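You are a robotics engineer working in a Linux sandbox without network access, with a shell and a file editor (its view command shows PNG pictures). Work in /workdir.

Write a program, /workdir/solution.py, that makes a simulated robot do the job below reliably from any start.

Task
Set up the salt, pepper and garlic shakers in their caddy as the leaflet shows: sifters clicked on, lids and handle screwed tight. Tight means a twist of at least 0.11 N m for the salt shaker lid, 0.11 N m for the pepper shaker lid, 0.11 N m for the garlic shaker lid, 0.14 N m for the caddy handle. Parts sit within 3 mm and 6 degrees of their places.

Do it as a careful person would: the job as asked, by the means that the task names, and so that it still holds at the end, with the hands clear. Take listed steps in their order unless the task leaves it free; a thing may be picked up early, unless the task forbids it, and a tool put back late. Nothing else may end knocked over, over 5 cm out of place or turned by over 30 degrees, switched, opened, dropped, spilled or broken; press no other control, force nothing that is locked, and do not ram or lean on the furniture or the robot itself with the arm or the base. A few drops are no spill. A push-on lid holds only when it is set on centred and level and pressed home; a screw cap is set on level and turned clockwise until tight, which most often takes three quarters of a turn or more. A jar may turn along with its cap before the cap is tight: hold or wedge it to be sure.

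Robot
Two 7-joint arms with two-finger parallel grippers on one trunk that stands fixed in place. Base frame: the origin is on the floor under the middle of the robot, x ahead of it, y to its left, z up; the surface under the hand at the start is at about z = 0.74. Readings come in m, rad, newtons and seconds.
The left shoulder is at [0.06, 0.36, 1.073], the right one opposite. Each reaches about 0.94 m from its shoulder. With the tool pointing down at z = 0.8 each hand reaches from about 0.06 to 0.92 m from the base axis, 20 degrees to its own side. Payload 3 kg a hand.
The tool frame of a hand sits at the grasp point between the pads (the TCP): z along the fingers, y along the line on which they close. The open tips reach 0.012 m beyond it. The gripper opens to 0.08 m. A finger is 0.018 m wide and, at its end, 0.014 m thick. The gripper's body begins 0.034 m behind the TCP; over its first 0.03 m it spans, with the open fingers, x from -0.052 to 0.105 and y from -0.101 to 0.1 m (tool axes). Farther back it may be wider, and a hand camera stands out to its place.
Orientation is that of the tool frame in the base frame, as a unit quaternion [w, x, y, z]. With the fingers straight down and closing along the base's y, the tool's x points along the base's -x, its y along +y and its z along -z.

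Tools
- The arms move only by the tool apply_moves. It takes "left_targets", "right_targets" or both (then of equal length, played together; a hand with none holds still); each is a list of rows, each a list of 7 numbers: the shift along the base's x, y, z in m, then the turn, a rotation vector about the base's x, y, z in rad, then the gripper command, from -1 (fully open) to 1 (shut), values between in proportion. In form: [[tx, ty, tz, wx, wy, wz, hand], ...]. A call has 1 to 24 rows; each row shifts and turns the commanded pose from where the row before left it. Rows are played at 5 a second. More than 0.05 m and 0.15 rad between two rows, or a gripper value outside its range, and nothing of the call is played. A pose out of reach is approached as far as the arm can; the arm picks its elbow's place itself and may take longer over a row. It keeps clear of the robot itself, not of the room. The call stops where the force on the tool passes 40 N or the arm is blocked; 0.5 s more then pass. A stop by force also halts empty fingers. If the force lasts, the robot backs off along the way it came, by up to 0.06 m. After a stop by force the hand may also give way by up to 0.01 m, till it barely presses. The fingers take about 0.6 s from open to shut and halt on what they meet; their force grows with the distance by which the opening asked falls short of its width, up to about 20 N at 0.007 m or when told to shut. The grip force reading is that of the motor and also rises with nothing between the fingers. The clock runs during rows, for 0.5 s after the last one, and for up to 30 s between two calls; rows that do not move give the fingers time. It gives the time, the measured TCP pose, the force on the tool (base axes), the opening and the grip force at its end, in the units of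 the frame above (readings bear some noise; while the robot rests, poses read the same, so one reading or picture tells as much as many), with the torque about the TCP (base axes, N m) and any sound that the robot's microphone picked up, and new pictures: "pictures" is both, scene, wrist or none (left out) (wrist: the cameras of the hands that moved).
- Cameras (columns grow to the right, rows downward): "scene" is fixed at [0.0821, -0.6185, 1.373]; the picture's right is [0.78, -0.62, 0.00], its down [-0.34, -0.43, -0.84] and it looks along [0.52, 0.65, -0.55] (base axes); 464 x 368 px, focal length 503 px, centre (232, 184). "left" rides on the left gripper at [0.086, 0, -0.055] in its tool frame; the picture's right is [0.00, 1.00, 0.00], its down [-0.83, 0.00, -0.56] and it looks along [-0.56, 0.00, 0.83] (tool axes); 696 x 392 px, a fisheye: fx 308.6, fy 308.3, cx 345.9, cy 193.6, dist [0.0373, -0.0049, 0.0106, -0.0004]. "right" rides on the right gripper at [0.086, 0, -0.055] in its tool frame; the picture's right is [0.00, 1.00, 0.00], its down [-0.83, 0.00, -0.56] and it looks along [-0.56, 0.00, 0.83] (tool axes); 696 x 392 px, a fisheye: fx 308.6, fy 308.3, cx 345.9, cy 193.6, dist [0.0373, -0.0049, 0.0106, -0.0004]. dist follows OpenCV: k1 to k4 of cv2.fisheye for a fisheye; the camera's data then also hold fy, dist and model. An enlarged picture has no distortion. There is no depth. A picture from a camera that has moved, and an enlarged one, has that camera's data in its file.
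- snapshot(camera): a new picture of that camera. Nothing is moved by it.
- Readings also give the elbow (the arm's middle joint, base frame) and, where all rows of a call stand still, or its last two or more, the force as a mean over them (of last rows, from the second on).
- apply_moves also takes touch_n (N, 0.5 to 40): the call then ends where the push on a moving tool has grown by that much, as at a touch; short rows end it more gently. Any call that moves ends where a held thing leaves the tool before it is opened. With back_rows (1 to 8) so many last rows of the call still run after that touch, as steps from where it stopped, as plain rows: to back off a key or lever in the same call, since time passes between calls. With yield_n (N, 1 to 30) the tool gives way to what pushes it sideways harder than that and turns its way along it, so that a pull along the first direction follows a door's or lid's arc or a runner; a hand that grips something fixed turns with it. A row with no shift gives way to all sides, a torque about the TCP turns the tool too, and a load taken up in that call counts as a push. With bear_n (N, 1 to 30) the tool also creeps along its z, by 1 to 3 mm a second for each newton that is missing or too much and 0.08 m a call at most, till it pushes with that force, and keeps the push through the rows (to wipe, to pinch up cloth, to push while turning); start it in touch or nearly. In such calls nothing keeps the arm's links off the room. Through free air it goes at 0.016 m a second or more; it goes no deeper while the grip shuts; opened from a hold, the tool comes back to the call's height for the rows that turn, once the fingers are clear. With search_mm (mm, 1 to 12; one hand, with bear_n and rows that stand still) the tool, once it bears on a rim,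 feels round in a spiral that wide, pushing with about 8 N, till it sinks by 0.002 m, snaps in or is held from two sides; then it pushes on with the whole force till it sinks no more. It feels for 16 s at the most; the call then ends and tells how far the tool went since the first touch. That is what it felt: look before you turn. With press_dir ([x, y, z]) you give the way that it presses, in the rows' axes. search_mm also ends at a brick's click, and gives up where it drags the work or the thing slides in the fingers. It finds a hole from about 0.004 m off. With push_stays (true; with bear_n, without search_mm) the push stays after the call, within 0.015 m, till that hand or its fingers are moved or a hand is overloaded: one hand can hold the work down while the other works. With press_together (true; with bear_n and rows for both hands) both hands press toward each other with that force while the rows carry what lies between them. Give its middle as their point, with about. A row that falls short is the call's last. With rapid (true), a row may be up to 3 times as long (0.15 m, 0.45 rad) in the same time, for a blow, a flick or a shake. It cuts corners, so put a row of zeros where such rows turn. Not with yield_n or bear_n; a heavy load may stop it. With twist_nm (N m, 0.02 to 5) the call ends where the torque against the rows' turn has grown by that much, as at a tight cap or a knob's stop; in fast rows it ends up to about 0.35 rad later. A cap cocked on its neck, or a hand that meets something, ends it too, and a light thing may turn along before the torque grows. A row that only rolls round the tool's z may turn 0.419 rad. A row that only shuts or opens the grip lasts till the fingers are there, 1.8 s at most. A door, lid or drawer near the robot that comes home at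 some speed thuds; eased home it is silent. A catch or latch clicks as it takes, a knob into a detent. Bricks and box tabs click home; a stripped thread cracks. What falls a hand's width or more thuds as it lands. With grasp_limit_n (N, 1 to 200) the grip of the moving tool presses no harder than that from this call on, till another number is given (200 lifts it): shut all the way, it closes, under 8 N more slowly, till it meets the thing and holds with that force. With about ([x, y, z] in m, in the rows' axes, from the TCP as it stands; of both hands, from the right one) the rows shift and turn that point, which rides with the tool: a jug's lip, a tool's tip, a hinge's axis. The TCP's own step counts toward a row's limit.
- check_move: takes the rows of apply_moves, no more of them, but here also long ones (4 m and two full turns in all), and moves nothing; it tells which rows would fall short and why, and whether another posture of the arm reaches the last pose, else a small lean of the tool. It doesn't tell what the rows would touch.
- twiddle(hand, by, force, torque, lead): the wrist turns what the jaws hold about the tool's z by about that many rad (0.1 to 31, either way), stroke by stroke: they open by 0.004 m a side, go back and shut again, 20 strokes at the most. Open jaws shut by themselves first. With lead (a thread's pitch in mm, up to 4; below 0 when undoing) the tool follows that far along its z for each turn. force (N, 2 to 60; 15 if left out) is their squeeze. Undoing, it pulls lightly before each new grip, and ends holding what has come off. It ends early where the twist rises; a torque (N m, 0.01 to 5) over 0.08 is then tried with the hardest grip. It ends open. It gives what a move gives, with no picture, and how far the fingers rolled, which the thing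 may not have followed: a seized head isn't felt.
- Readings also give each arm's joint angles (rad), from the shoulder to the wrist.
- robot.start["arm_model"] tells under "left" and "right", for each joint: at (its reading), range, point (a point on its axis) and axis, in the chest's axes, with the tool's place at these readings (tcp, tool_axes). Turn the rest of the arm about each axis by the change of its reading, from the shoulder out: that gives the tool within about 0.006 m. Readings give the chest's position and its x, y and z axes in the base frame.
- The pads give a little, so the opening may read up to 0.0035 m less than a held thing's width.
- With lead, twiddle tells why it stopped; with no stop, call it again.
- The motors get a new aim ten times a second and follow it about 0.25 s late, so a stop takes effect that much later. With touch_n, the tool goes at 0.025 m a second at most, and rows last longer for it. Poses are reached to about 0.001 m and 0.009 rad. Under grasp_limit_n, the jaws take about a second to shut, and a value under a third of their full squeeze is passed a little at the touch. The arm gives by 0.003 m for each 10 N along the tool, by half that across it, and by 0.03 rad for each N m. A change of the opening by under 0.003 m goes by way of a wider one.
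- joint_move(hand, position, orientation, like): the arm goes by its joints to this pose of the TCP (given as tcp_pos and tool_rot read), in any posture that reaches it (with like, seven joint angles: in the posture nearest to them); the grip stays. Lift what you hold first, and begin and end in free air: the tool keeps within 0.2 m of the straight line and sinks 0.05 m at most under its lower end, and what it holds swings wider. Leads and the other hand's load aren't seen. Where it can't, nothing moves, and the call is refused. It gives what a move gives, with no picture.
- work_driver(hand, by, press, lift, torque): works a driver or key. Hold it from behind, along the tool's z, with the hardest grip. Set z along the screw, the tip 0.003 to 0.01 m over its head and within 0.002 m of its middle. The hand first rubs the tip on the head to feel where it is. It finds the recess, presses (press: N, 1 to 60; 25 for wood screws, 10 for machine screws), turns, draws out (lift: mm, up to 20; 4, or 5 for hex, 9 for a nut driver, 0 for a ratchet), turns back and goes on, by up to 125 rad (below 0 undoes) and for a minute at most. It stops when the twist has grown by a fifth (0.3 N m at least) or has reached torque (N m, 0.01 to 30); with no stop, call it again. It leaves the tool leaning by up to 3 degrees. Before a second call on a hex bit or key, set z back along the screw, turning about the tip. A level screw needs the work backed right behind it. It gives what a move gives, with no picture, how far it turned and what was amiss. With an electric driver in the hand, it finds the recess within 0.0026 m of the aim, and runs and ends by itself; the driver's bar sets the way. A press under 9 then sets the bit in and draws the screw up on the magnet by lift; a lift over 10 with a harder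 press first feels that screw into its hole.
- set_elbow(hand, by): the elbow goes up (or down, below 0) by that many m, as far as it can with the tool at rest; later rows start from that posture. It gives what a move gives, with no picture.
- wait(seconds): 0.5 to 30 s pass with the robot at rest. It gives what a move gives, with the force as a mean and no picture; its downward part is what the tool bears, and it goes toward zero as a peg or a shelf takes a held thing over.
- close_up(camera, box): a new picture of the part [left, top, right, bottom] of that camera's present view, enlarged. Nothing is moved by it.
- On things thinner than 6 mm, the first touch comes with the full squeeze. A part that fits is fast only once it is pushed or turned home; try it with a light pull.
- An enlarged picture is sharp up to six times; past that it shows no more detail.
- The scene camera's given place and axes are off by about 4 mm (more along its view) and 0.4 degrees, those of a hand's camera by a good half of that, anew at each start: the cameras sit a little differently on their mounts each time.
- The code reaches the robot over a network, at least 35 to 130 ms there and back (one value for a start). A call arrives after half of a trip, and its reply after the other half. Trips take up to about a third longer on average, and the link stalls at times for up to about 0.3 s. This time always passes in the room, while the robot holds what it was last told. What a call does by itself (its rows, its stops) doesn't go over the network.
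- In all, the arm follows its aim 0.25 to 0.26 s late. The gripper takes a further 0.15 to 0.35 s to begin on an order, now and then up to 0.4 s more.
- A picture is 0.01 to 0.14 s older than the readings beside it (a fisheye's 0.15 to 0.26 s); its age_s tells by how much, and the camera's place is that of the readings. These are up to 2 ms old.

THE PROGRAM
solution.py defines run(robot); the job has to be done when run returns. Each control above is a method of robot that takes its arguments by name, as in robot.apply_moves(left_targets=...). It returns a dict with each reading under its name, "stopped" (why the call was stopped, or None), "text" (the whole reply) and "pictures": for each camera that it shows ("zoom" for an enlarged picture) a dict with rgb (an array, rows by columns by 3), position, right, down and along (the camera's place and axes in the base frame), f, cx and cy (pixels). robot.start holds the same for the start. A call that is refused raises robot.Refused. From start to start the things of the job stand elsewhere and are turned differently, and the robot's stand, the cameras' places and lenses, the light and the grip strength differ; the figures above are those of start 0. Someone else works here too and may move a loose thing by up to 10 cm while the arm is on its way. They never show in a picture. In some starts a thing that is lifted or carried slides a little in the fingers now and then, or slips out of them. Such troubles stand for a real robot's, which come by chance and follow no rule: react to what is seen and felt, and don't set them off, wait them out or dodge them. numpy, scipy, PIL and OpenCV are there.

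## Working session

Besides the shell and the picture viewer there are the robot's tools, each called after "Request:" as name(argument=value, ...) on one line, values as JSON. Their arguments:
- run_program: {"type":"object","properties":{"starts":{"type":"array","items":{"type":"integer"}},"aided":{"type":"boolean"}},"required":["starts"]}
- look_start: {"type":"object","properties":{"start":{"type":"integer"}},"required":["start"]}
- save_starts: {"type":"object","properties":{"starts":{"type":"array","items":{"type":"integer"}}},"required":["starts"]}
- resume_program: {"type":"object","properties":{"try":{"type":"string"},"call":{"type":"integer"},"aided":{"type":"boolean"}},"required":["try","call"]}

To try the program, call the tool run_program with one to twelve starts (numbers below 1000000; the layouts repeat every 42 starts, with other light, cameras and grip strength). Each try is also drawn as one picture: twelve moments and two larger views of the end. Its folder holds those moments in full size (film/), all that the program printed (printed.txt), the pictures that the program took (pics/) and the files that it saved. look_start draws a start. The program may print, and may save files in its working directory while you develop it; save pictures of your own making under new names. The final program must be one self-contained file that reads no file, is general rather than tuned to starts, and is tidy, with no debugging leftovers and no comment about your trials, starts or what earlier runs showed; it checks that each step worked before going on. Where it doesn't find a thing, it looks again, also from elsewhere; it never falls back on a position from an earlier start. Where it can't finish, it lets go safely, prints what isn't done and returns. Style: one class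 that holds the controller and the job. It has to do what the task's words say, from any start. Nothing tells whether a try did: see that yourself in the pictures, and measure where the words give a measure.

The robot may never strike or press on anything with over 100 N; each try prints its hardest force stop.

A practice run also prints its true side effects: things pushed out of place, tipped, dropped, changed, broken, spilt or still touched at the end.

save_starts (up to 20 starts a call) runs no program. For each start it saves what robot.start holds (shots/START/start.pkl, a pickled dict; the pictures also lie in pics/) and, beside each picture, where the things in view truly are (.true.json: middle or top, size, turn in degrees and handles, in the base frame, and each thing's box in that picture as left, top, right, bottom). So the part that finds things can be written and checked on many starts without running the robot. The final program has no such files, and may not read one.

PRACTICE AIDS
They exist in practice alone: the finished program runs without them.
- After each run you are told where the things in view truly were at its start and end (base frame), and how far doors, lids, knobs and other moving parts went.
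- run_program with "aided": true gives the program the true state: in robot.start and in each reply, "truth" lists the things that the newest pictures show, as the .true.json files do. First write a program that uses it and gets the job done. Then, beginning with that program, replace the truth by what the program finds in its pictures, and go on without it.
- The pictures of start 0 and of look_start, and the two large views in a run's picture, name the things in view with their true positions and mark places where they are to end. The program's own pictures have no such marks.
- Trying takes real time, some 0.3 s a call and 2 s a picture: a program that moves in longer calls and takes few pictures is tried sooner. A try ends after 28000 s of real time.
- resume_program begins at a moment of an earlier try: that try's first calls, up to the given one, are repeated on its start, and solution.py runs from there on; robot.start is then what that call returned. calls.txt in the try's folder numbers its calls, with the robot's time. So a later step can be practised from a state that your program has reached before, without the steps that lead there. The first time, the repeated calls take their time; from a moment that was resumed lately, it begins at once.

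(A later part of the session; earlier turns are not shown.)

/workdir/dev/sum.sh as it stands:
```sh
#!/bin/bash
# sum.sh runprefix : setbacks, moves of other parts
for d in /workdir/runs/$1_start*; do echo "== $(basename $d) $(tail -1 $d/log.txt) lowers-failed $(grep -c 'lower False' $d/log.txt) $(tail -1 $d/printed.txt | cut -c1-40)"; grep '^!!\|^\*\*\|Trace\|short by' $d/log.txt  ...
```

Request:
run_program(starts=[58,67,43,44,45,46,47,48,49,50,51,54], aided=true)

```text
start 58: the program ran to its end; ended at 781 s after 335 calls; force stops 0; side effects: none; picture: runs/016_start58/film.png
truly, at the start (base frame, m): iron caddy middle [0.639, 0.041, 0.762], turned 75.0 degrees; salt shaker middle [0.751, 0.271, 0.795], turned -143.0 degrees; pepper shaker middle [0.824, 0.288, 0.795], turned 72.0 degrees; garlic shaker middle [0.796, 0.143, 0.79], turned 119.0 degrees; salt sifter middle [0.798, 0.064, 0.745], turned 75.0 degrees; salt shaker lid middle [0.888, -0.051, 0.753], turned 23.0 degrees; pepper sifter middle [0.862, 0.032, 0.745], turned -96.0 degrees; pepper shaker lid middle [0.788, -0.037, 0.753], turned -59.0 degrees; garlic sifter middle [0.81, -0.149, 0.754], turned -94.0 degrees; garlic shaker lid middle [0.714, -0.249, 0.762], turned 158.0 degrees; caddy handle middle [0.618, -0.192, 0.801], turned 130.0 degrees; shaker lid board middle [0.785, -0.209, 0.759], turned -94.0 degrees; orange t-shirt middle [0.876, -0.433, 0.772], its own corners (two of the hem, then the upper outer ends) [[0.869, -0.354, 0.741], [0.878, -0.426, 0.741], [0.776, -0.482, 0.741], [0.951, -0.378, 0.741]], the middle of its top edge [0.851, -0.517, 0.745], 20% lying open
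truly, at the end (base frame, m): iron caddy middle [0.639, 0.041, 0.762], turned 75.0 degrees; salt shaker middle [0.629, -0.032, 0.797], turned 75.0 degrees; pepper shaker middle [0.648, 0.038, 0.797], turned 74.0 degrees; garlic shaker middle [0.666, 0.108, 0.797], turned 74.0 degrees; salt sifter middle [0.629, -0.032, 0.84], turned 153.0 degrees; salt shaker lid middle [0.629, -0.032, 0.836], turned -178.0 degrees; pepper sifter middle [0.648, 0.038, 0.84], turned -98.0 degrees; pepper shaker lid middle [0.648, 0.038, 0.836], turned 138.0 degrees; garlic sifter middle [0.666, 0.108, 0.84], turned -20.0 degrees; garlic shaker lid middle [0.666, 0.108, 0.836], turned -22.0 degrees; caddy handle middle [0.589, 0.054, 0.832], turned 138.0 degrees
The shakers are in the caddy, the sifters are on, and the lids and the handle are tight.

start 67: the program ran to its end; ended at 719 s after 272 calls; force stops 0; side effects: none; picture: runs/016_start67/film.png
truly, at the start (base frame, m): iron caddy middle [0.63, 0.025, 0.762], turned -90.0 degrees; salt shaker middle [0.661, 0.288, 0.795], turned 10.0 degrees; pepper shaker middle [0.489, 0.09, 0.786], turned 2.0 degrees; garlic shaker middle [0.576, 0.187, 0.795], turned 160.0 degrees; salt sifter middle [0.834, -0.232, 0.745], turned -109.0 degrees; salt shaker lid middle [0.601, -0.314, 0.758], turned 165.0 degrees; pepper sifter middle [0.508, -0.111, 0.745], turned -164.0 degrees; pepper shaker lid middle [0.795, 0.016, 0.753], turned -67.0 degrees; garlic sifter middle [0.711, -0.192, 0.754], turned -49.0 degrees; garlic shaker lid middle [0.596, -0.209, 0.762], turned 149.0 degrees; caddy handle middle [0.456, -0.19, 0.754], turned -95.0 degrees; shaker lid board middle [0.67, -0.197, 0.759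], turned -90.0 degrees
truly, at the end (base frame, m): iron caddy middle [0.63, 0.025, 0.762], turned -90.0 degrees; salt shaker middle [0.621, 0.097, 0.797], turned -91.0 degrees; pepper shaker middle [0.621, 0.025, 0.797], turned -88.0 degrees; garlic shaker middle [0.62, -0.047, 0.797], turned -179.0 degrees; salt shaker lid middle [0.621, 0.097, 0.836], turned -17.0 degrees; pepper shaker lid middle [0.621, 0.025, 0.836], turned -174.0 degrees; garlic shaker lid middle [0.62, -0.047, 0.836], turned -29.0 degrees; caddy handle middle [0.681, 0.025, 0.832], turned -30.0 degrees; teal towel middle [0.735, 0.452, 0.765], its own corners [[0.858, 0.428, 0.744], [0.762, 0.462, 0.741], [0.608, 0.502, 0.741], [0.758, 0.528, 0.741]], 19% lying open
The shakers are in the caddy, the sifters are on, and the lids and the handle are tight.

start 43: the program ran to its end; ended at 771 s after 324 calls; force stops 0; side effects: none; picture: runs/016_start43/film.png
truly, at the start (base frame, m): iron caddy middle [0.633, 0.038, 0.762], turned -91.0 degrees; salt shaker middle [0.66, 0.392, 0.763], turned -167.0 degrees; pepper shaker middle [0.757, 0.203, 0.795], turned 157.0 degrees; garlic shaker middle [0.509, 0.05, 0.786], turned -83.0 degrees; salt sifter middle [0.755, -0.068, 0.745], turned 9.0 degrees; salt shaker lid middle [0.752, -0.238, 0.762], turned 84.0 degrees; pepper sifter middle [0.747, 0.093, 0.745], turned 75.0 degrees; pepper shaker lid middle [0.568, -0.245, 0.762], turned 145.0 degrees; garlic sifter middle [0.522, -0.06, 0.745], turned 105.0 degrees; garlic shaker lid middle [0.833, -0.238, 0.753], turned 149.0 degrees; caddy handle middle [0.622, -0.372, 0.754], turned 177.0 degrees; shaker lid board middle [0.67, -0.197, 0.759], turned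 -90.0 degrees; orange t-shirt middle [0.776, -0.433, 0.772], its own corners (two of the hem, then the upper outer ends) [[0.769, -0.354, 0.741], [0.778, -0.426, 0.741], [0.676, -0.481, 0.741], [0.851, -0.378, 0.741]], the middle of its top edge [0.752, -0.517, 0.745], 20% lying open; shaker jar board middle [0.671, 0.245, 0.759], turned -95.0 degrees; teal towel middle [0.734, 0.453, 0.765], its own corners [[0.858, 0.428, 0.744], [0.761, 0.462, 0.741], [0.608, 0.502, 0.741], [0.758, 0.528, 0.741]], 19% lying open
truly, at the end (base frame, m): iron caddy middle [0.633, 0.038, 0.762], turned -91.0 degrees; salt shaker middle [0.625, 0.111, 0.797], turned -1.0 degrees; pepper shaker middle [0.623, 0.039, 0.797], turned 178.0 degrees; garlic shaker middle [0.621, -0.033, 0.797], turned 179.0 degrees; salt sifter middle [0.625, 0.111, 0.84], turned 7.0 degrees; salt shaker lid middle [0.625, 0.111, 0.836], turned -34.0 degrees; pepper sifter middle [0.623, 0.039, 0.84], turned 130.0 degrees; pepper shaker lid middle [0.623, 0.039, 0.836], turned -45.0 degrees; garlic sifter middle [0.621, -0.033, 0.84], turned 23.0 degrees; garlic shaker lid middle [0.621, -0.033, 0.836], turned -137.0 degrees; caddy handle middle [0.684, 0.037, 0.832], turned 67.0 degrees; teal towel middle [0.734, 0.453, 0.765], its own corners [[0.858, 0.428, 0.744], [0.761, 0.462, 0.741], [0.608, 0.502, 0.741], [0.758, 0.528, 0.741]], 19% lying open
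The shakers are in the caddy, the sifters are on, and the lids and the handle are tight.

start 44: the program ran to its end; ended at 703 s after 290 calls; force stops 0; side effects: none; picture: runs/016_start44/film.png
truly, at the start (base frame, m): iron caddy middle [0.635, 0.001, 0.762], turned -89.0 degrees; salt shaker middle [0.72, 0.333, 0.765], turned -76.0 degrees; pepper shaker middle [0.505, -0.015, 0.786], turned 91.0 degrees; garlic shaker middle [0.613, 0.279, 0.791], turned 141.0 degrees; salt sifter middle [0.66, -0.204, 0.754], turned 34.0 degrees; salt shaker lid middle [0.705, -0.325, 0.762], turned -111.0 degrees; pepper sifter middle [0.758, -0.026, 0.745], turned 141.0 degrees; pepper shaker lid middle [0.765, -0.098, 0.753], turned -59.0 degrees; garlic sifter middle [0.545, -0.351, 0.754], turned 151.0 degrees; garlic shaker lid middle [0.795, 0.05, 0.753], turned 116.0 degrees; caddy handle middle [0.493, -0.098, 0.801], turned -150.0 degrees; shaker jar board middle [0.67, 0.19, 0.759], turned -90.0 degrees; shaker lid board middle [0.639, -0.262, 0.759], turned -84.0 degrees; orange t-shirt middle [0.776, -0.483, 0.772], its own corners (two of the hem, then the upper outer ends) [[0.769, -0.404, 0.741], [0.778, -0.476, 0.741], [0.676, -0.532, 0.741], [0.851, -0.428, 0.741]], the middle of its top edge [0.751, -0.567, 0.745], 20% lying open; teal towel middle [0.733, 0.404, 0.761], its own corners [[0.859, 0.377, 0.742], [0.766, 0.414, 0.741], [0.606, 0.453, 0.741], [0.764, 0.486, 0.742]], 20% lying open
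truly, at the end (base frame, m): iron caddy middle [0.635, 0.001, 0.762], turned -89.0 degrees; salt shaker middle [0.624, 0.072, 0.797], turned 91.0 degrees; pepper shaker middle [0.625, 0.001, 0.797], turned 91.0 degrees; garlic shaker middle [0.628, -0.072, 0.797], turned 91.0 degrees; salt shaker lid middle [0.624, 0.072, 0.836], turned 173.0 degrees; pepper shaker lid middle [0.625, 0.001, 0.836], turned -177.0 degrees; garlic shaker lid middle [0.628, -0.072, 0.836], turned -173.0 degrees; caddy handle middle [0.686, 0.002, 0.832], turned -148.0 degrees
The shakers are in the caddy, the sifters are on, and the lids and the handle are tight.

start 45: the program ran to its end; ended at 603 s after 242 calls; force stops 0; side effects: none; picture: runs/016_start45/film.png
truly, at the start (base frame, m): iron caddy middle [0.636, 0.05, 0.762], turned -91.0 degrees; salt shaker middle [0.474, 0.136, 0.786], turned 129.0 degrees; pepper shaker middle [0.762, 0.287, 0.795], turned 108.0 degrees; garlic shaker middle [0.489, 0.272, 0.786], turned 78.0 degrees; salt sifter middle [0.629, -0.289, 0.754], turned -90.0 degrees; salt shaker lid middle [0.551, -0.27, 0.762], turned 94.0 degrees; pepper sifter middle [0.659, -0.138, 0.754], turned -56.0 degrees; pepper shaker lid middle [0.517, -0.042, 0.753], turned -18.0 degrees; garlic sifter middle [0.509, 0.051, 0.745], turned 23.0 degrees; garlic shaker lid middle [0.771, -0.082, 0.759], turned -16.0 degrees; caddy handle middle [0.39, -0.192, 0.801], turned -150.0 degrees; shaker lid board middle [0.67, -0.197, 0.759], turned -90.0 degrees; shaker jar board middle [0.684, 0.245, 0.759], turned -92.0 degrees; orange t-shirt middle [0.776, -0.433, 0.772], its own corners (two of the hem, then the upper outer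 ends) [[0.769, -0.354, 0.741], [0.778, -0.426, 0.741], [0.676, -0.481, 0.741], [0.851, -0.378, 0.741]], the middle of its top edge [0.752, -0.517, 0.745], 20% lying open
truly, at the end (base frame, m): iron caddy middle [0.636, 0.05, 0.762], turned -91.0 degrees; salt shaker middle [0.628, 0.122, 0.797], turned 90.0 degrees; pepper shaker middle [0.627, 0.05, 0.797], turned 88.0 degrees; garlic shaker middle [0.627, -0.022, 0.797], turned 91.0 degrees; salt shaker lid middle [0.628, 0.122, 0.836], turned -87.0 degrees; pepper shaker lid middle [0.627, 0.05, 0.836], turned -125.0 degrees; garlic shaker lid middle [0.627, -0.022, 0.836], turned 111.0 degrees; caddy handle middle [0.687, 0.049, 0.832], turned -150.0 degrees; teal towel middle [0.734, 0.453, 0.765], its own corners [[0.858, 0.428, 0.744], [0.761, 0.462, 0.741], [0.608, 0.502, 0.741], [0.758, 0.528, 0.741]], 19% lying open
The shakers are in the caddy, the sifters are on, and the lids and the handle are tight.

start 46: the program ran to its end; ended at 701 s after 277 calls; force stops 0; side effects: none; picture: runs/016_start46/film.png
truly, at the start (base frame, m): iron caddy middle [0.63, 0.025, 0.762], turned 6.0 degrees; salt shaker middle [0.696, 0.196, 0.795], turned 108.0 degrees; pepper shaker middle [0.765, 0.095, 0.763], turned -7.0 degrees; garlic shaker middle [0.749, 0.352, 0.786], turned 113.0 degrees; salt sifter middle [0.793, -0.021, 0.745], turned 149.0 degrees; salt shaker lid middle [0.829, 0.012, 0.753], turned 84.0 degrees; pepper sifter middle [0.571, -0.211, 0.75], turned -171.0 degrees; pepper shaker lid middle [0.76, -0.11, 0.762], turned 49.0 degrees; garlic sifter middle [0.657, -0.115, 0.754], turned -35.0 degrees; garlic shaker lid middle [0.649, -0.263, 0.762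], turned 100.0 degrees; caddy handle middle [0.566, -0.097, 0.801], turned -9.0 degrees; shaker jar board middle [0.701, 0.235, 0.759], turned -90.0 degrees; shaker lid board middle [0.72, -0.197, 0.759], turned -90.0 degrees; teal towel middle [0.784, 0.453, 0.765], its own corners [[0.908, 0.428, 0.744], [0.811, 0.462, 0.741], [0.658, 0.502, 0.741], [0.808, 0.528, 0.741]], 19% lying open; orange t-shirt middle [0.826, -0.433, 0.772], its own corners (two of the hem, then the upper outer ends) [[0.819, -0.354, 0.741], [0.828, -0.426, 0.741], [0.726, -0.481, 0.741], [0.901, -0.378, 0.741]], the middle of its top edge [0.802, -0.517, 0.745], 20% lying open
truly, at the end (base frame, m): iron caddy middle [0.63, 0.025, 0.762], turned 5.0 degrees; salt shaker middle [0.559, 0.009, 0.797], turned 5.0 degrees; pepper shaker middle [0.632, 0.015, 0.797], turned 95.0 degrees; garlic shaker middle [0.703, 0.024, 0.797], turned 95.0 degrees; salt sifter middle [0.559, 0.009, 0.84], turned 135.0 degrees; salt shaker lid middle [0.559, 0.009, 0.836], turned -115.0 degrees; pepper sifter middle [0.632, 0.015, 0.84], turned -162.0 degrees; pepper shaker lid middle [0.632, 0.015, 0.836], turned 157.0 degrees; garlic sifter middle [0.703, 0.024, 0.84], turned -14.0 degrees; garlic shaker lid middle [0.703, 0.024, 0.836], turned -100.0 degrees; caddy handle middle [0.625, 0.076, 0.832], turned -6.0 degrees
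The shakers are in the caddy, the sifters are on, and the lids and the handle are tight.

start 47: the program ran to its end; ended at 608 s after 257 calls; force stops 0; side effects: none; picture: runs/016_start47/film.png
truly, at the start (base frame, m): iron caddy middle [0.658, 0.059, 0.762], turned -8.0 degrees; salt shaker middle [0.474, 0.3, 0.786], turned -58.0 degrees; pepper shaker middle [0.659, 0.396, 0.786], turned -86.0 degrees; garlic shaker middle [0.58, 0.198, 0.786], turned -176.0 degrees; salt sifter middle [0.718, 0.184, 0.745], turned 154.0 degrees; salt shaker lid middle [0.45, -0.14, 0.753], turned 116.0 degrees; pepper sifter middle [0.446, 0.208, 0.745], turned -166.0 degrees; pepper shaker lid middle [0.736, -0.14, 0.762], turned 24.0 degrees; garlic sifter middle [0.58, -0.214, 0.754], turned 147.0 degrees; garlic shaker lid middle [0.42, -0.045, 0.753], turned 91.0 degrees; caddy handle middle [0.646, -0.075, 0.81], turned 27.0 degrees; shaker lid board middle [0.67, -0.147, 0.759], turned -90.0 degrees; shaker jar board middle [0.67, 0.29, 0.759], turned -90.0 degrees; teal towel middle [0.734, 0.503, 0.765], its own corners [[0.858, 0.478, 0.744], [0.761, 0.512, 0.741], [0.608, 0.552, 0.741], [0.758, 0.578, 0.741]], 19% lying open; orange t-shirt middle [0.776, -0.383, 0.772], its own corners (two of the hem, then the upper outer ends) [[0.769, -0.304, 0.741], [0.778, -0.376, 0.741], [0.676, -0.431, 0.741], [0.851, -0.328, 0.741]], the middle of its top edge [0.752, -0.467, 0.745], 20% lying open
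truly, at the end (base frame, m): iron caddy middle [0.658, 0.059, 0.762], turned -8.0 degrees; salt shaker middle [0.586, 0.06, 0.797], turned -8.0 degrees; pepper shaker middle [0.657, 0.05, 0.797], turned -8.0 degrees; garlic shaker middle [0.73, 0.042, 0.797], turned 172.0 degrees; salt sifter middle [0.586, 0.06, 0.84], turned -143.0 degrees; salt shaker lid middle [0.586, 0.06, 0.836], turned 19.0 degrees; pepper sifter middle [0.657, 0.05, 0.84], turned 168.0 degrees; pepper shaker lid middle [0.657, 0.05, 0.836], turned -135.0 degrees; garlic shaker lid middle [0.73, 0.042, 0.836], turned -86.0 degrees; caddy handle middle [0.665, 0.11, 0.832], turned 33.0 degrees; teal towel middle [0.734, 0.503, 0.765], its own corners [[0.858, 0.478, 0.744], [0.761, 0.512, 0.741], [0.608, 0.552, 0.741], [0.758, 0.578, 0.741]], 19% lying open
The shakers are in the caddy, the sifters are on, and the lids and the handle are tight.

start 48: the program ran to its end; ended at 655 s after 251 calls; force stops 0; side effects: none; picture: runs/016_start48/film.png
truly, at the start (base frame, m): iron caddy middle [0.64, -0.011, 0.762], turned 88.0 degrees; salt shaker middle [0.535, 0.186, 0.795], turned -42.0 degrees; pepper shaker middle [0.738, 0.23, 0.795], turned 78.0 degrees; garlic shaker middle [0.502, 0.032, 0.786], turned 27.0 degrees; salt sifter middle [0.588, -0.387, 0.745], turned 64.0 degrees; salt shaker lid middle [0.618, -0.28, 0.762], turned 149.0 degrees; pepper sifter middle [0.769, -0.262, 0.754], turned 165.0 degrees; pepper shaker lid middle [0.415, -0.277, 0.753], turned 3.0 degrees; garlic sifter middle [0.756, 0.065, 0.745], turned -113.0 degrees; garlic shaker lid middle [0.463, -0.212, 0.753], turned -7.0 degrees; caddy handle middle [0.718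, -0.163, 0.81], turned -177.0 degrees; shaker jar board middle [0.652, 0.189, 0.759], turned -91.0 degrees; shaker lid board middle [0.67, -0.247, 0.759], turned -90.0 degrees; orange t-shirt middle [0.776, -0.483, 0.772], its own corners (two of the hem, then the upper outer ends) [[0.769, -0.404, 0.741], [0.778, -0.476, 0.741], [0.676, -0.532, 0.741], [0.851, -0.428, 0.741]], the middle of its top edge [0.751, -0.567, 0.745], 20% lying open; teal towel middle [0.735, 0.402, 0.765], its own corners [[0.858, 0.378, 0.744], [0.762, 0.412, 0.741], [0.608, 0.452, 0.741], [0.758, 0.478, 0.741]], 19% lying open
truly, at the end (base frame, m): iron caddy middle [0.64, -0.011, 0.762], turned 89.0 degrees; salt shaker middle [0.648, -0.084, 0.797], turned -91.0 degrees; pepper shaker middle [0.649, -0.012, 0.797], turned -3.0 degrees; garlic shaker middle [0.652, 0.061, 0.797], turned -1.0 degrees; salt shaker lid middle [0.648, -0.084, 0.836], turned 52.0 degrees; pepper shaker lid middle [0.649, -0.012, 0.836], turned -178.0 degrees; garlic shaker lid middle [0.652, 0.061, 0.836], turned 176.0 degrees; caddy handle middle [0.589, -0.01, 0.832], turned -178.0 degrees
The shakers are in the caddy, the sifters are on, and the lids and the handle are tight.

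start 49: the program ran to its end; ended at 602 s after 254 calls; force stops 0; side effects: none; picture: runs/016_start49/film.png
truly, at the start (base frame, m): iron caddy middle [0.63, 0.025, 0.762], turned -90.0 degrees; salt shaker middle [0.525, 0.298, 0.795], turned -89.0 degrees; pepper shaker middle [0.587, 0.184, 0.795], turned -119.0 degrees; garlic shaker middle [0.691, 0.346, 0.79], turned -17.0 degrees; salt sifter middle [0.748, 0.122, 0.745], turned -179.0 degrees; salt shaker lid middle [0.768, -0.215, 0.762], turned -43.0 degrees; pepper sifter middle [0.688, -0.212, 0.754], turned -174.0 degrees; pepper shaker lid middle [0.751, -0.061, 0.753], turned 84.0 degrees; garlic sifter middle [0.596, -0.134, 0.754], turned 46.0 degrees; garlic shaker lid middle [0.779, 0.056, 0.753], turned 20.0 degrees; caddy handle middle [0.487, -0.131, 0.801], turned -49.0 degrees; shaker lid board middle [0.67, -0.197, 0.759], turned -90.0 degrees; shaker jar board middle [0.659, 0.244, 0.759], turned -86.0 degrees; orange t-shirt middle [0.776, -0.433, 0.772], its own corners (two of the hem, then the upper outer ends) [[0.769, -0.354, 0.741], [0.778, -0.426, 0.741], [0.676, -0.482, 0.741], [0.851, -0.378, 0.741]], the middle of its top edge [0.751, -0.517, 0.745], 20% lying open; teal towel middle [0.735, 0.452, 0.765], its own corners [[0.858, 0.428, 0.744], [0.762, 0.462, 0.741], [0.608, 0.502, 0.741], [0.758, 0.528, 0.741]], 19% lying open
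truly, at the end (base frame, m): iron caddy middle [0.63, 0.025, 0.762], turned -90.0 degrees; salt shaker middle [0.622, 0.097, 0.797], turned -89.0 degrees; pepper shaker middle [0.62, 0.025, 0.797], turned -91.0 degrees; garlic shaker middle [0.621, -0.047, 0.797], turned 0.0 degrees; salt shaker lid middle [0.622, 0.097, 0.836], turned -124.0 degrees; pepper shaker lid middle [0.62, 0.025, 0.836], turned -101.0 degrees; garlic shaker lid middle [0.621, -0.047, 0.836], turned 127.0 degrees; caddy handle middle [0.681, 0.025, 0.832], turned -45.0 degrees; teal towel middle [0.735, 0.452, 0.765], its own corners [[0.858, 0.428, 0.744], [0.762, 0.462, 0.741], [0.608, 0.502, 0.741], [0.758, 0.528, 0.741]], 19% lying open
The shakers are in the caddy, the sifters are on, and the lids and the handle are tight.

start 50: the program ran to its end; ended at 637 s after 250 calls; force stops 0; side effects: none; picture: runs/016_start50/film.png
truly, at the start (base frame, m): iron caddy middle [0.68, 0.075, 0.762], turned -90.0 degrees; salt shaker middle [0.817, 0.174, 0.786], turned 131.0 degrees; pepper shaker middle [0.664, 0.265, 0.795], turned -19.0 degrees; garlic shaker middle [0.548, 0.162, 0.786], turned -92.0 degrees; salt sifter middle [0.725, -0.238, 0.754], turned 147.0 degrees; salt shaker lid middle [0.654, -0.197, 0.762], turned -147.0 degrees; pepper sifter middle [0.568, 0.029, 0.745], turned 119.0 degrees; pepper shaker lid middle [0.524, -0.138, 0.753], turned -76.0 degrees; garlic sifter middle [0.819, 0.044, 0.745], turned 116.0 degrees; garlic shaker lid middle [0.726, -0.104, 0.762], turned -75.0 degrees; caddy handle middle [0.806, -0.058, 0.81], turned 20.0 degrees; shaker lid board middle [0.72, -0.147, 0.759], turned -90.0 degrees; shaker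 jar board middle [0.72, 0.29, 0.759], turned -90.0 degrees; orange t-shirt middle [0.826, -0.383, 0.772], its own corners (two of the hem, then the upper outer ends) [[0.819, -0.304, 0.741], [0.828, -0.376, 0.741], [0.726, -0.431, 0.741], [0.901, -0.328, 0.741]], the middle of its top edge [0.802, -0.467, 0.745], 20% lying open
truly, at the end (base frame, m): iron caddy middle [0.68, 0.075, 0.762], turned -90.0 degrees; salt shaker middle [0.67, 0.147, 0.797], turned 179.0 degrees; pepper shaker middle [0.672, 0.075, 0.797], turned 1.0 degrees; garlic shaker middle [0.671, 0.003, 0.797], turned 180.0 degrees; salt shaker lid middle [0.67, 0.147, 0.836], turned 123.0 degrees; pepper shaker lid middle [0.672, 0.075, 0.836], turned 89.0 degrees; garlic shaker lid middle [0.671, 0.003, 0.836], turned -157.0 degrees; caddy handle middle [0.731, 0.075, 0.832], turned 18.0 degrees
The shakers are in the caddy, the sifters are on, and the lids and the handle are tight.

start 51: the program ran to its end; ended at 623 s after 256 calls; force stops 2, the hardest at 43 N; side effects: none; picture: runs/016_start51/film.png
truly, at the start (base frame, m): iron caddy middle [0.634, -0.067, 0.762], turned -94.0 degrees; salt shaker middle [0.569, 0.235, 0.79], turned 65.0 degrees; pepper shaker middle [0.789, 0.238, 0.786], turned -44.0 degrees; garlic shaker middle [0.611, 0.131, 0.795], turned 65.0 degrees; salt sifter middle [0.904, -0.333, 0.745], turned -93.0 degrees; salt shaker lid middle [0.788, -0.148, 0.753], turned -129.0 degrees; pepper sifter middle [0.498, -0.117, 0.745], turned -20.0 degrees; pepper shaker lid middle [0.501, -0.05, 0.753], turned 129.0 degrees; garlic sifter middle [0.736, -0.319, 0.754], turned 149.0 degrees; garlic shaker lid middle [0.686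, -0.38, 0.762], turned -178.0 degrees; caddy handle middle [0.52, -0.252, 0.801], turned 12.0 degrees; shaker jar board middle [0.67, 0.14, 0.759], turned -90.0 degrees; shaker lid board middle [0.67, -0.297, 0.759], turned -90.0 degrees; teal towel middle [0.734, 0.353, 0.765], its own corners [[0.858, 0.328, 0.744], [0.761, 0.362, 0.741], [0.608, 0.402, 0.741], [0.758, 0.428, 0.741]], 19% lying open; orange t-shirt middle [0.776, -0.533, 0.772], its own corners (two of the hem, then the upper outer ends) [[0.769, -0.454, 0.741], [0.779, -0.526, 0.741], [0.676, -0.581, 0.741], [0.851, -0.478, 0.741]], the middle of its top edge [0.752, -0.617, 0.745], 20% lying open
truly, at the end (base frame, m): iron caddy middle [0.634, -0.068, 0.762], turned -94.0 degrees; salt shaker middle [0.63, 0.005, 0.797], turned -4.0 degrees; pepper shaker middle [0.626, -0.067, 0.797], turned -92.0 degrees; garlic shaker middle [0.62, -0.138, 0.797], turned 86.0 degrees; salt sifter middle [0.63, 0.005, 0.84], turned -92.0 degrees; salt shaker lid middle [0.63, 0.005, 0.836], turned 161.0 degrees; pepper sifter middle [0.626, -0.067, 0.84], turned -1.0 degrees; pepper shaker lid middle [0.626, -0.067, 0.836], turned 40.0 degrees; garlic sifter middle [0.62, -0.138, 0.84], turned 151.0 degrees; garlic shaker lid middle [0.62, -0.138, 0.836], turned 110.0 degrees; caddy handle middle [0.685, -0.072, 0.832], turned 9.0 degrees; seasoning leaflet middle [0.94, -0.075, 0.873], turned -90.0 degrees; shaker lid board middle [0.67, -0.297, 0.759], turned -90.0 degrees; shaker jar board middle [0.67, 0.14, 0.759], turned -90.0 degrees
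The shakers are in the caddy, the sifters are on, and the lids and the handle are tight.

start 54: the program ran to its end; ended at 707 s after 292 calls; force stops 0; side effects: none; picture: runs/016_start54/film.png
truly, at the start (base frame, m): iron caddy middle [0.63, 0.075, 0.762], turned -90.0 degrees; salt shaker middle [0.558, 0.298, 0.795], turned -157.0 degrees; pepper shaker middle [0.778, 0.149, 0.786], turned -82.0 degrees; garlic shaker middle [0.599, 0.443, 0.763], turned 96.0 degrees; salt sifter middle [0.74, -0.021, 0.745], turned -75.0 degrees; salt shaker lid middle [0.499, 0.04, 0.753], turned 175.0 degrees; pepper sifter middle [0.471, 0.161, 0.745], turned 127.0 degrees; pepper shaker lid middle [0.719, -0.18, 0.762], turned 162.0 degrees; garlic sifter middle [0.751, 0.055, 0.745], turned -84.0 degrees; garlic shaker lid middle [0.521, -0.197, 0.759], turned -136.0 degrees; caddy handle middle [0.684, -0.095, 0.81], turned 158.0 degrees; shaker lid board middle [0.666, -0.148, 0.759], turned -90.0 degrees; shaker jar board middle [0.67, 0.29, 0.759], turned -90.0 degrees; orange t-shirt middle [0.776, -0.383, 0.772], its own corners (two of the hem, then the upper outer ends) [[0.769, -0.304, 0.741], [0.778, -0.376, 0.741], [0.676, -0.431, 0.741], [0.851, -0.328, 0.741]], the middle of its top edge [0.752, -0.467, 0.745], 20% lying open; teal towel middle [0.734, 0.503, 0.765], its own corners [[0.858, 0.478, 0.744], [0.761, 0.512, 0.741], [0.608, 0.552, 0.741], [0.758, 0.578, 0.741]], 19% lying open
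truly, at the end (base frame, m): iron caddy middle [0.63, 0.075, 0.762], turned -90.0 degrees; salt shaker middle [0.621, 0.148, 0.797], turned 179.0 degrees; pepper shaker middle [0.621, 0.075, 0.797], turned -179.0 degrees; garlic shaker middle [0.621, 0.004, 0.797], turned 90.0 degrees; salt shaker lid middle [0.621, 0.148, 0.836], turned -70.0 degrees; pepper sifter middle [0.621, 0.075, 0.84], turned 112.0 degrees; pepper shaker lid middle [0.621, 0.075, 0.836], turned -21.0 degrees; garlic sifter middle [0.621, 0.004, 0.84], turned -21.0 degrees; garlic shaker lid middle [0.621, 0.004, 0.836], turned 133.0 degrees; caddy handle middle [0.681, 0.075, 0.832], turned 161.0 degrees; teal towel middle [0.734, 0.503, 0.765], its own corners [[0.858, 0.478, 0.744], [0.761, 0.512, 0.741], [0.608, 0.552, 0.741], [0.758, 0.578, 0.741]], 19% lying open
The shakers are in the caddy, the sifters are on, and the lids and the handle are tight.
```

```bash
cd /workdir && dev/sum.sh 016 230
```

```text
== 016_start43 end 770.8 cpu 101 wall 1253 lowers-failed 2 The shakers are in the caddy, the sifter
== 016_start44 end 702.5 cpu 83 wall 1181 lowers-failed 2 The shakers are in the caddy, the sifter
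== 016_start45 end 602.8 cpu 76 wall 988 lowers-failed 0 The shakers are in the caddy, the sifter
== 016_start46 end 700.6 cpu 100 wall 1191 lowers-failed 0 The shakers are in the caddy, the sifter
== 016_start47 end 607.6 cpu 74 wall 1041 lowers-failed 3 The shakers are in the caddy, the sifter
== 016_start48 end 654.6 cpu 72 wall 1039 lowers-failed 1 The shakers are in the caddy, the sifter
== 016_start49 end 602.4 cpu 80 wall 1076 lowers-failed 2 The shakers are in the caddy, the sifter
== 016_start50 end 637.4 cpu 74 wall 1052 lowers-failed 1 The shakers are in the caddy, the sifter
== 016_start51 end 623.1 cpu 67 wall 1095 lowers-failed 3 The shakers are in the caddy, the sifter
== 016_start54 end 706.5 cpu 91 wall 1205 lowers-failed 3 The shakers are in the caddy, the sifter
== 016_start58 end 781.2 cpu 123 wall 1255 lowers-failed 2 The shakers are in the caddy, the sifter
!! #105 [178] reach_for: the fingers met something beside the pepper sifter best 0.00
!! #121 [210] reach_for: the fingers met something beside the pepper sifter best 0.00
** #190 moved salt sifter [0.628, -0.03, 0.84] -> [0.63, -0.023, 0.842] tilt 0->6 (last seen #189)
!! #191 [344] reach_for: the fingers met something beside the salt shaker lid best 0.00
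** #192 moved salt sifter [0.629, -0.023, 0.842] -> [0.628, -0.032, 0.84] tilt 6->0 (last seen #191)
== 016_start67 end 719.1 cpu 91 wall 1185 lowers-failed 0 The shakers are in the caddy, the sifter
!! #164 [333] pick: the fingers did not close on the pepper shaker lid best 0.00
```

```bash
cd /workdir && for s in 43 44 47 48 49 50 51 54 58; do awk -v s=$s '/advance/{cur=$5" "$6" "$7} /lower False/{print s, cur, $0}' runs/016_start$s/log.txt; done | cut -c1-110; grep -n "force on the tool pass\|passes\|40 N\|blocked" -B3 -A2 runs/016_start51/log.txt | cut -c1-220 | head -30
```

```text
43 pepper shaker    #80 lower False off(0.9 -0.5 4.9)  
43 pepper shaker lid   #214 lower False off(1.1 -0.0 17.1)  
44 pepper shaker lid   #208 lower False off(0.9 0.5 15.9)  
44 pepper shaker lid   #215 lower False off(-0.2 -0.8 16.1)  
47 caddy handle    #223 lower False off(-0.3 -0.5 8.3)  
47 caddy handle    #230 lower False off(0.8 -0.5 7.5)  
47 caddy handle    #237 lower False off(-0.1 -0.2 8.3)  
48 pepper shaker lid   #176 lower False off(0.3 0.4 15.9)  
49 salt shaker lid   #144 lower False off(0.4 0.2 16.2)  
49 salt shaker lid   #151 lower False off(0.7 -0.4 16.4)  
50 caddy handle    #229 lower False off(-0.5 1.2 3.8)  
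51 pepper shaker lid   #168 lower False off(-0.1 0.2 16.0)  
51 pepper shaker lid   #175 lower False off(-0.2 -0.2 16.1)  
51 pepper shaker lid   #182 lower False off(0.5 -0.0 16.4)  
54 pepper shaker    #45 lower False off(1.0 0.4 23.9)  
54 garlic shaker lid   #238 lower False off(0.9 0.4 16.8)  
54 garlic shaker lid   #245 lower False off(0.8 0.7 16.5)  
58 salt shaker    #27 lower False off(-0.6 -0.2 3.5)  
58 caddy handle    #315 lower False off(0.0 0.0 8.6)  
68-  #67 plan salt sifter c25.2 right standing_goals h19.3 lam30 lean26 tw0.16 st0.715  1.8s
69-  #67 in_the_way -> None  
70-#67 [116] approach salt sifter
71:   #68 [123] apply_m left p[0.4072, 0.4968, 1.0486] F[0.7, -1.9, -0.8] M[-0.03, 0.01, -0.06] w0.0667 stopped in row 20 (left hand): the force on the tool passed its limit at 40 N (the readings are from after the stop)
72-  #71 inspect at(903.4 -333.3 745.5) t0.0 ERR(-0.6 -0.3 0.5) tt0 ty-93.0 s0.79 
73-  #71 plan salt sifter c16.3 right seat_goals h19.0 lam23 lean22 tw0.12 st0.714  1.6s
--
257-  #255 refit True caddy handle at(685.2 -72.1 831.9) t0.2 ERR(0.2 -0.1 -0.1) tt0 ty9.0 s0.69 
258-  #255 check_seated at(685.2 -72.1 831.9) t0.2 ERR(0.2 -0.1 -0.1) tt0 ty9.0 misfit(0.2 -3.7) True s0.69 
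259-  #255 fasten fast True s0.89 
260:   #256 [623] apply_m left p[0.4068, 0.4978, 1.0481] F[1.2, -2.3, -0.4] M[0.12, 0.05, -0.05] w0.0667 stopped in row 3 (left hand): the force on the tool passed its limit at 43 N (the readings are from after the stop)
261-truth {'iron caddy': ([0.634, -0.068, 0.762], 0, -94.0), 'salt shaker': ([0.63, 0.005, 0.797], 0, -4.0), 'pepper shaker': ([0.626, -0.067, 0.797], 0, -92.0), 'garlic shaker': ([0.62, -0.138, 0.797], 0, 86.0), 'salt s
262-end 623.1 cpu 67 wall 1095
```

```bash
cd /workdir && grep -n "^!! #105" -B9 -A22 runs/016_start58/log.txt | cut -c1-170; echo; grep -n "^!! #191" -B16 -A3 runs/016_start58/log.txt | cut -c1-170; echo;  grep -n "^!! #164" -B10 -A8 runs/016_start67/log.txt | cut -c1-170
```

```text
96-#94 [153] approach pepper sifter
97-  #97 inspect at(862.3 32.7 745.5) t0.0 ERR(0.3 0.7 0.5) tt0 ty-96.0 s0.79 
98-  #97 plan pepper sifter c15.5 left seat_goals h17.3 lam-30 lean30 tw-2.41 st0.710  1.7s
99-  #101 inspect at(862.7 32.1 745.5) t0.0 ERR(0.7 0.1 0.5) tt0 ty-96.0 s0.77 
100-  #101 inspect at(862.8 32.2 744.7) t0.5 ERR(0.8 0.2 -0.3) tt0 ty-96.0 s0.88 
101-  #101 plan pepper sifter c16.7 left standing_goals h19.3 lam-30 lean30 tw-2.15 st0.710  1.5s
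102-  #103 inspect at(862.7 32.2 744.8) t0.3 ERR(0.7 0.2 -0.2) tt0 ty-96.0 s0.91 
103-   #104 [177] apply_m left p[0.8616, 0.0361, 0.7742] F[0.0, 1.1, -0.1] M[-0.01, 0.04, -0.01] w0.0441 
104-   #105 [178] apply_m left p[0.8662, 0.0369, 0.7768] F[0.8, -0.1, 2.4] M[0.03, 0.12, 0.01] w0.0441 stopped in row 1 (left hand): the arm was blocked (forearm on somet
105:!! #105 [178] reach_for: the fingers met something beside the pepper sifter best 0.00
106-#107 [182] advance ======== pepper sifter
107-  #107 plan pepper sifter c17.6 left standing_goals h19.3 lam30 lean30 tw0.74 st0.710  1.8s
108-  #107 plan pepper sifter c17.6 left standing_goals h19.3 lam30 lean30 tw0.74 st0.710  1.6s
109-  #107 plan pepper sifter c16.9 left standing_goals h19.3 lam30 lean30 tw0.74 st0.710  1.6s
110-  #107 in_the_way -> None  3.3s
111-#107 [182] approach pepper sifter
112-  #111 inspect at(861.9 32.6 745.5) t0.0 ERR(-0.1 0.6 0.5) tt0 ty-96.0 s0.79 
113-  #111 plan pepper sifter c16.9 left standing_goals h19.3 lam30 lean30 tw0.02 st0.716  1.4s
114-  #114 inspect at(862.4 32.7 745.5) t0.0 ERR(0.4 0.7 0.5) tt0 ty-96.0 s0.78 
115-  #114 inspect at(862.7 32.1 744.5) t1.1 ERR(0.7 0.1 -0.5) tt0 ty-96.0 s0.88 
116-  #114 plan pepper sifter c20.3 left standing_goals h19.3 lam30 lean30 tw0.99 st0.710  1.4s
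117-  #117 inspect at(862.1 32.7 745.5) t0.0 ERR(0.1 0.7 0.5) tt0 ty-96.0 s0.79 
118-  #117 inspect at(862.5 32.5 744.9) t0.7 ERR(0.5 0.5 -0.1) tt0 ty-96.0 s0.90 
119-  #117 plan pepper sifter c18.7 left standing_goals h19.3 lam30 lean30 tw0.99 st0.710  1.5s
120-  #119 inspect at(862.6 32.5 744.8) t0.6 ERR(0.6 0.5 -0.2) tt0 ty-96.0 s0.92 
121-   #120 [209] apply_m left p[0.8635, 0.0336, 0.7764] F[-0.1, 0.4, 0.5] M[-0.02, -0.03, 0.01] w0.0441 
122-   #121 [210] apply_m left p[0.8646, 0.0328, 0.7786] F[0.1, 0.1, 0.3] M[-0.02, 0.0, -0.03] w0.0441 stopped in row 1 (left hand): the arm was blocked (forearm on somet
123-!! #121 [210] reach_for: the fingers met something beside the pepper sifter best 0.00
124-#123 [213] advance ======== pepper sifter
125-  #123 plan pepper sifter c19.4 left standing_goals h19.3 lam-30 lean30 tw-2.15 st0.710  1.5s
126-  #123 plan pepper sifter c19.4 left standing_goals h19.3 lam-30 lean30 tw-2.15 st0.710  1.7s
127-  #123 plan pepper sifter c18.9 left standing_goals h19.3 lam-30 lean30 tw-2.15 st0.710  2.3s

177-   #180 [323] apply_m right p[0.6665, 0.1069, 0.8628] F[0.5, -0.7, 0.4] M[0.0, -0.01, -0.02] w0.034 
178-   #181 [324] apply_m right p[0.6669, 0.1068, 0.8487] F[0.0, 0.0, 0.0] M[0.01, 0.07, 0.01] w0.034 stopped in row 2 (right hand): touch heard: snap
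179-  #181 lower True off(-0.4 -0.1 -0.3)  
180-  #182 set_grip 0.0563  
181-  #184 refit True garlic shaker at(667.6 107.9 797.1) t0.0 ERR(-0.4 -0.1 0.1) tt0 ty75.0 s0.76 
182-  #184 refit True garlic sifter at(667.7 108.3 839.4) t0.3 ERR(-0.3 0.3 -0.6) tt0 ty-19.0 s0.79 
183-  #184 check_seated at(667.7 108.3 839.4) t0.3 ERR(-0.3 0.3 -0.6) tt0 ty-19.0 misfit(0.3 -0.7) True s0.79 
184-#184 [327] advance ======== salt shaker lid
185-  #184 plan salt shaker lid c11.7 right standing_goals h29.4 lam-38 lean38 tw2.18 st0.715  2.3s
186-#184 [327] approach salt shaker lid
187-  #187 inspect at(889.5 -50.3 753.8) t5.5 ERR(1.5 0.7 0.8) tt0 ty23.0 s0.82 
188-  #187 plan salt shaker lid c11.2 right standing_goals h29.4 lam-38 lean40 tw1.96 st0.714  2.0s
189-  #189 inspect at(889.2 -51.3 753.5) t0.0 ERR(1.2 -0.3 0.5) tt0 ty23.0 s0.87 
190-** #190 moved salt sifter [0.628, -0.03, 0.84] -> [0.63, -0.023, 0.842] tilt 0->6 (last seen #189)
191-   #190 [342] apply_m right p[0.8893, -0.054, 0.7805] F[-0.1, -0.4, 0.2] M[0.0, -0.05, 0.0] w0.0525 
192-   #191 [344] apply_m right p[0.8938, -0.0579, 0.7771] F[-0.2, 0.5, 0.6] M[-0.04, 0.03, 0.01] w0.0525 stopped in row 1 (right hand): the arm was blocked (forearm on s
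193:!! #191 [344] reach_for: the fingers met something beside the salt shaker lid best 0.00
194-** #192 moved salt sifter [0.629, -0.023, 0.842] -> [0.628, -0.032, 0.84] tilt 6->0 (last seen #191)
195-#193 [347] advance ======== salt shaker lid
196-  #193 plan salt shaker lid c15.0 right standing_goals h20.4 lam-38 lean37 tw2.22 st0.713  2.1s

157-#156 [310] advance ======== pepper shaker lid
158-  #156 plan pepper shaker lid c5.9 right seat_goals h19.4 lam15 lean13 tw-0.87 st0.706  4.9s
159-#156 [310] approach pepper shaker lid
160-  #159 inspect at(795.8 16.5 753.5) t0.0 ERR(0.8 0.5 0.5) tt0 ty-67.0 s0.79 
161-  #159 plan pepper shaker lid c5.9 right seat_goals h19.4 lam15 lean15 tw-0.67 st0.702  5.7s
162-  #161 inspect at(795.6 16.4 753.5) t0.0 ERR(0.6 0.4 0.5) tt0 ty-67.0 s0.84 
163-   #162 [330] apply_m right p[0.7931, 0.0153, 0.7672] F[0.2, -0.2, 0.9] M[0.01, -0.01, 0.04] w0.0524 
164-   #163 [331] apply_m right p[0.7951, 0.0167, 0.7597] F[0.2, -0.2, -1.0] M[0.02, -0.03, -0.03] w0.0524 
165-  #163 reach_for off(-0.5 0.3 0.3)  
166-  #164 set_grip 0.0  
167:!! #164 [333] pick: the fingers did not close on the pepper shaker lid best 0.00
168-  #165 set_grip 0.0118  
169-#167 [337] advance ======== pepper shaker lid
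170-  #167 plan pepper shaker lid c6.1 left seat_goals h18.6 lam7 lean8 tw0.75 st0.708  6.6s
171-#167 [337] approach pepper shaker lid
172-  #170 find pepper shaker lid  at(744.4 64.0 749.5) t7.8 ERR(2.4 -1.0 -3.5) tt0 ty-66.0 s0.77 
173-  #171 inspect at(742.8 65.1 753.5) t0.0 ERR(0.8 0.1 0.5) tt0 ty-66.0 s0.75 
174-  #171 plan pepper shaker lid c3.2 left seat_goals h17.5 lam-0 lean0 tw-1.60 st0.665  2.9s
175-  #174 inspect at(741.6 65.7 753.5) t0.0 ERR(-0.4 0.7 0.5) tt0 ty-66.0 s0.81 
```

```bash
cd /workdir && ls runs/016_start51 runs/016_start51/film; grep -n "blocked" runs/016_start58/log.txt | cut -c100-330; sed -n 68p runs/016_start51/calls.txt | cut -c1-300; grep -n "#105 " runs/016_start58/log.txt | head -1; grep -n "^ *105" runs/016_start58/calls.txt | cut -c1-400
```

```text
runs/016_start51:
calls.txt
film
film.png
log.pkl
log.txt
pics
printed.txt
solution.py

runs/016_start51/film:
00_0s.png
01_46s.png
02_69s.png
03_88s.png
04_113s.png
05_139s.png
06_176s.png
07_210s.png
08_303s.png
09_356s.png
10_509s.png
11_623s.png
441 stopped in row 1 (left hand): the arm was blocked (forearm on something outside)
441 stopped in row 1 (left hand): the arm was blocked (forearm on something outside)
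0.0525 stopped in row 1 (right hand): the arm was blocked (forearm on something outside)
68 122.7 s apply_moves
104:   #105 [178] apply_m left p[0.8662, 0.0369, 0.7768] F[0.8, -0.1, 2.4] M[0.03, 0.12, 0.01] w0.0441 stopped in row 1 (left hand): the arm was blocked (forearm on something outside)
105:105 178.4 s apply_moves
```

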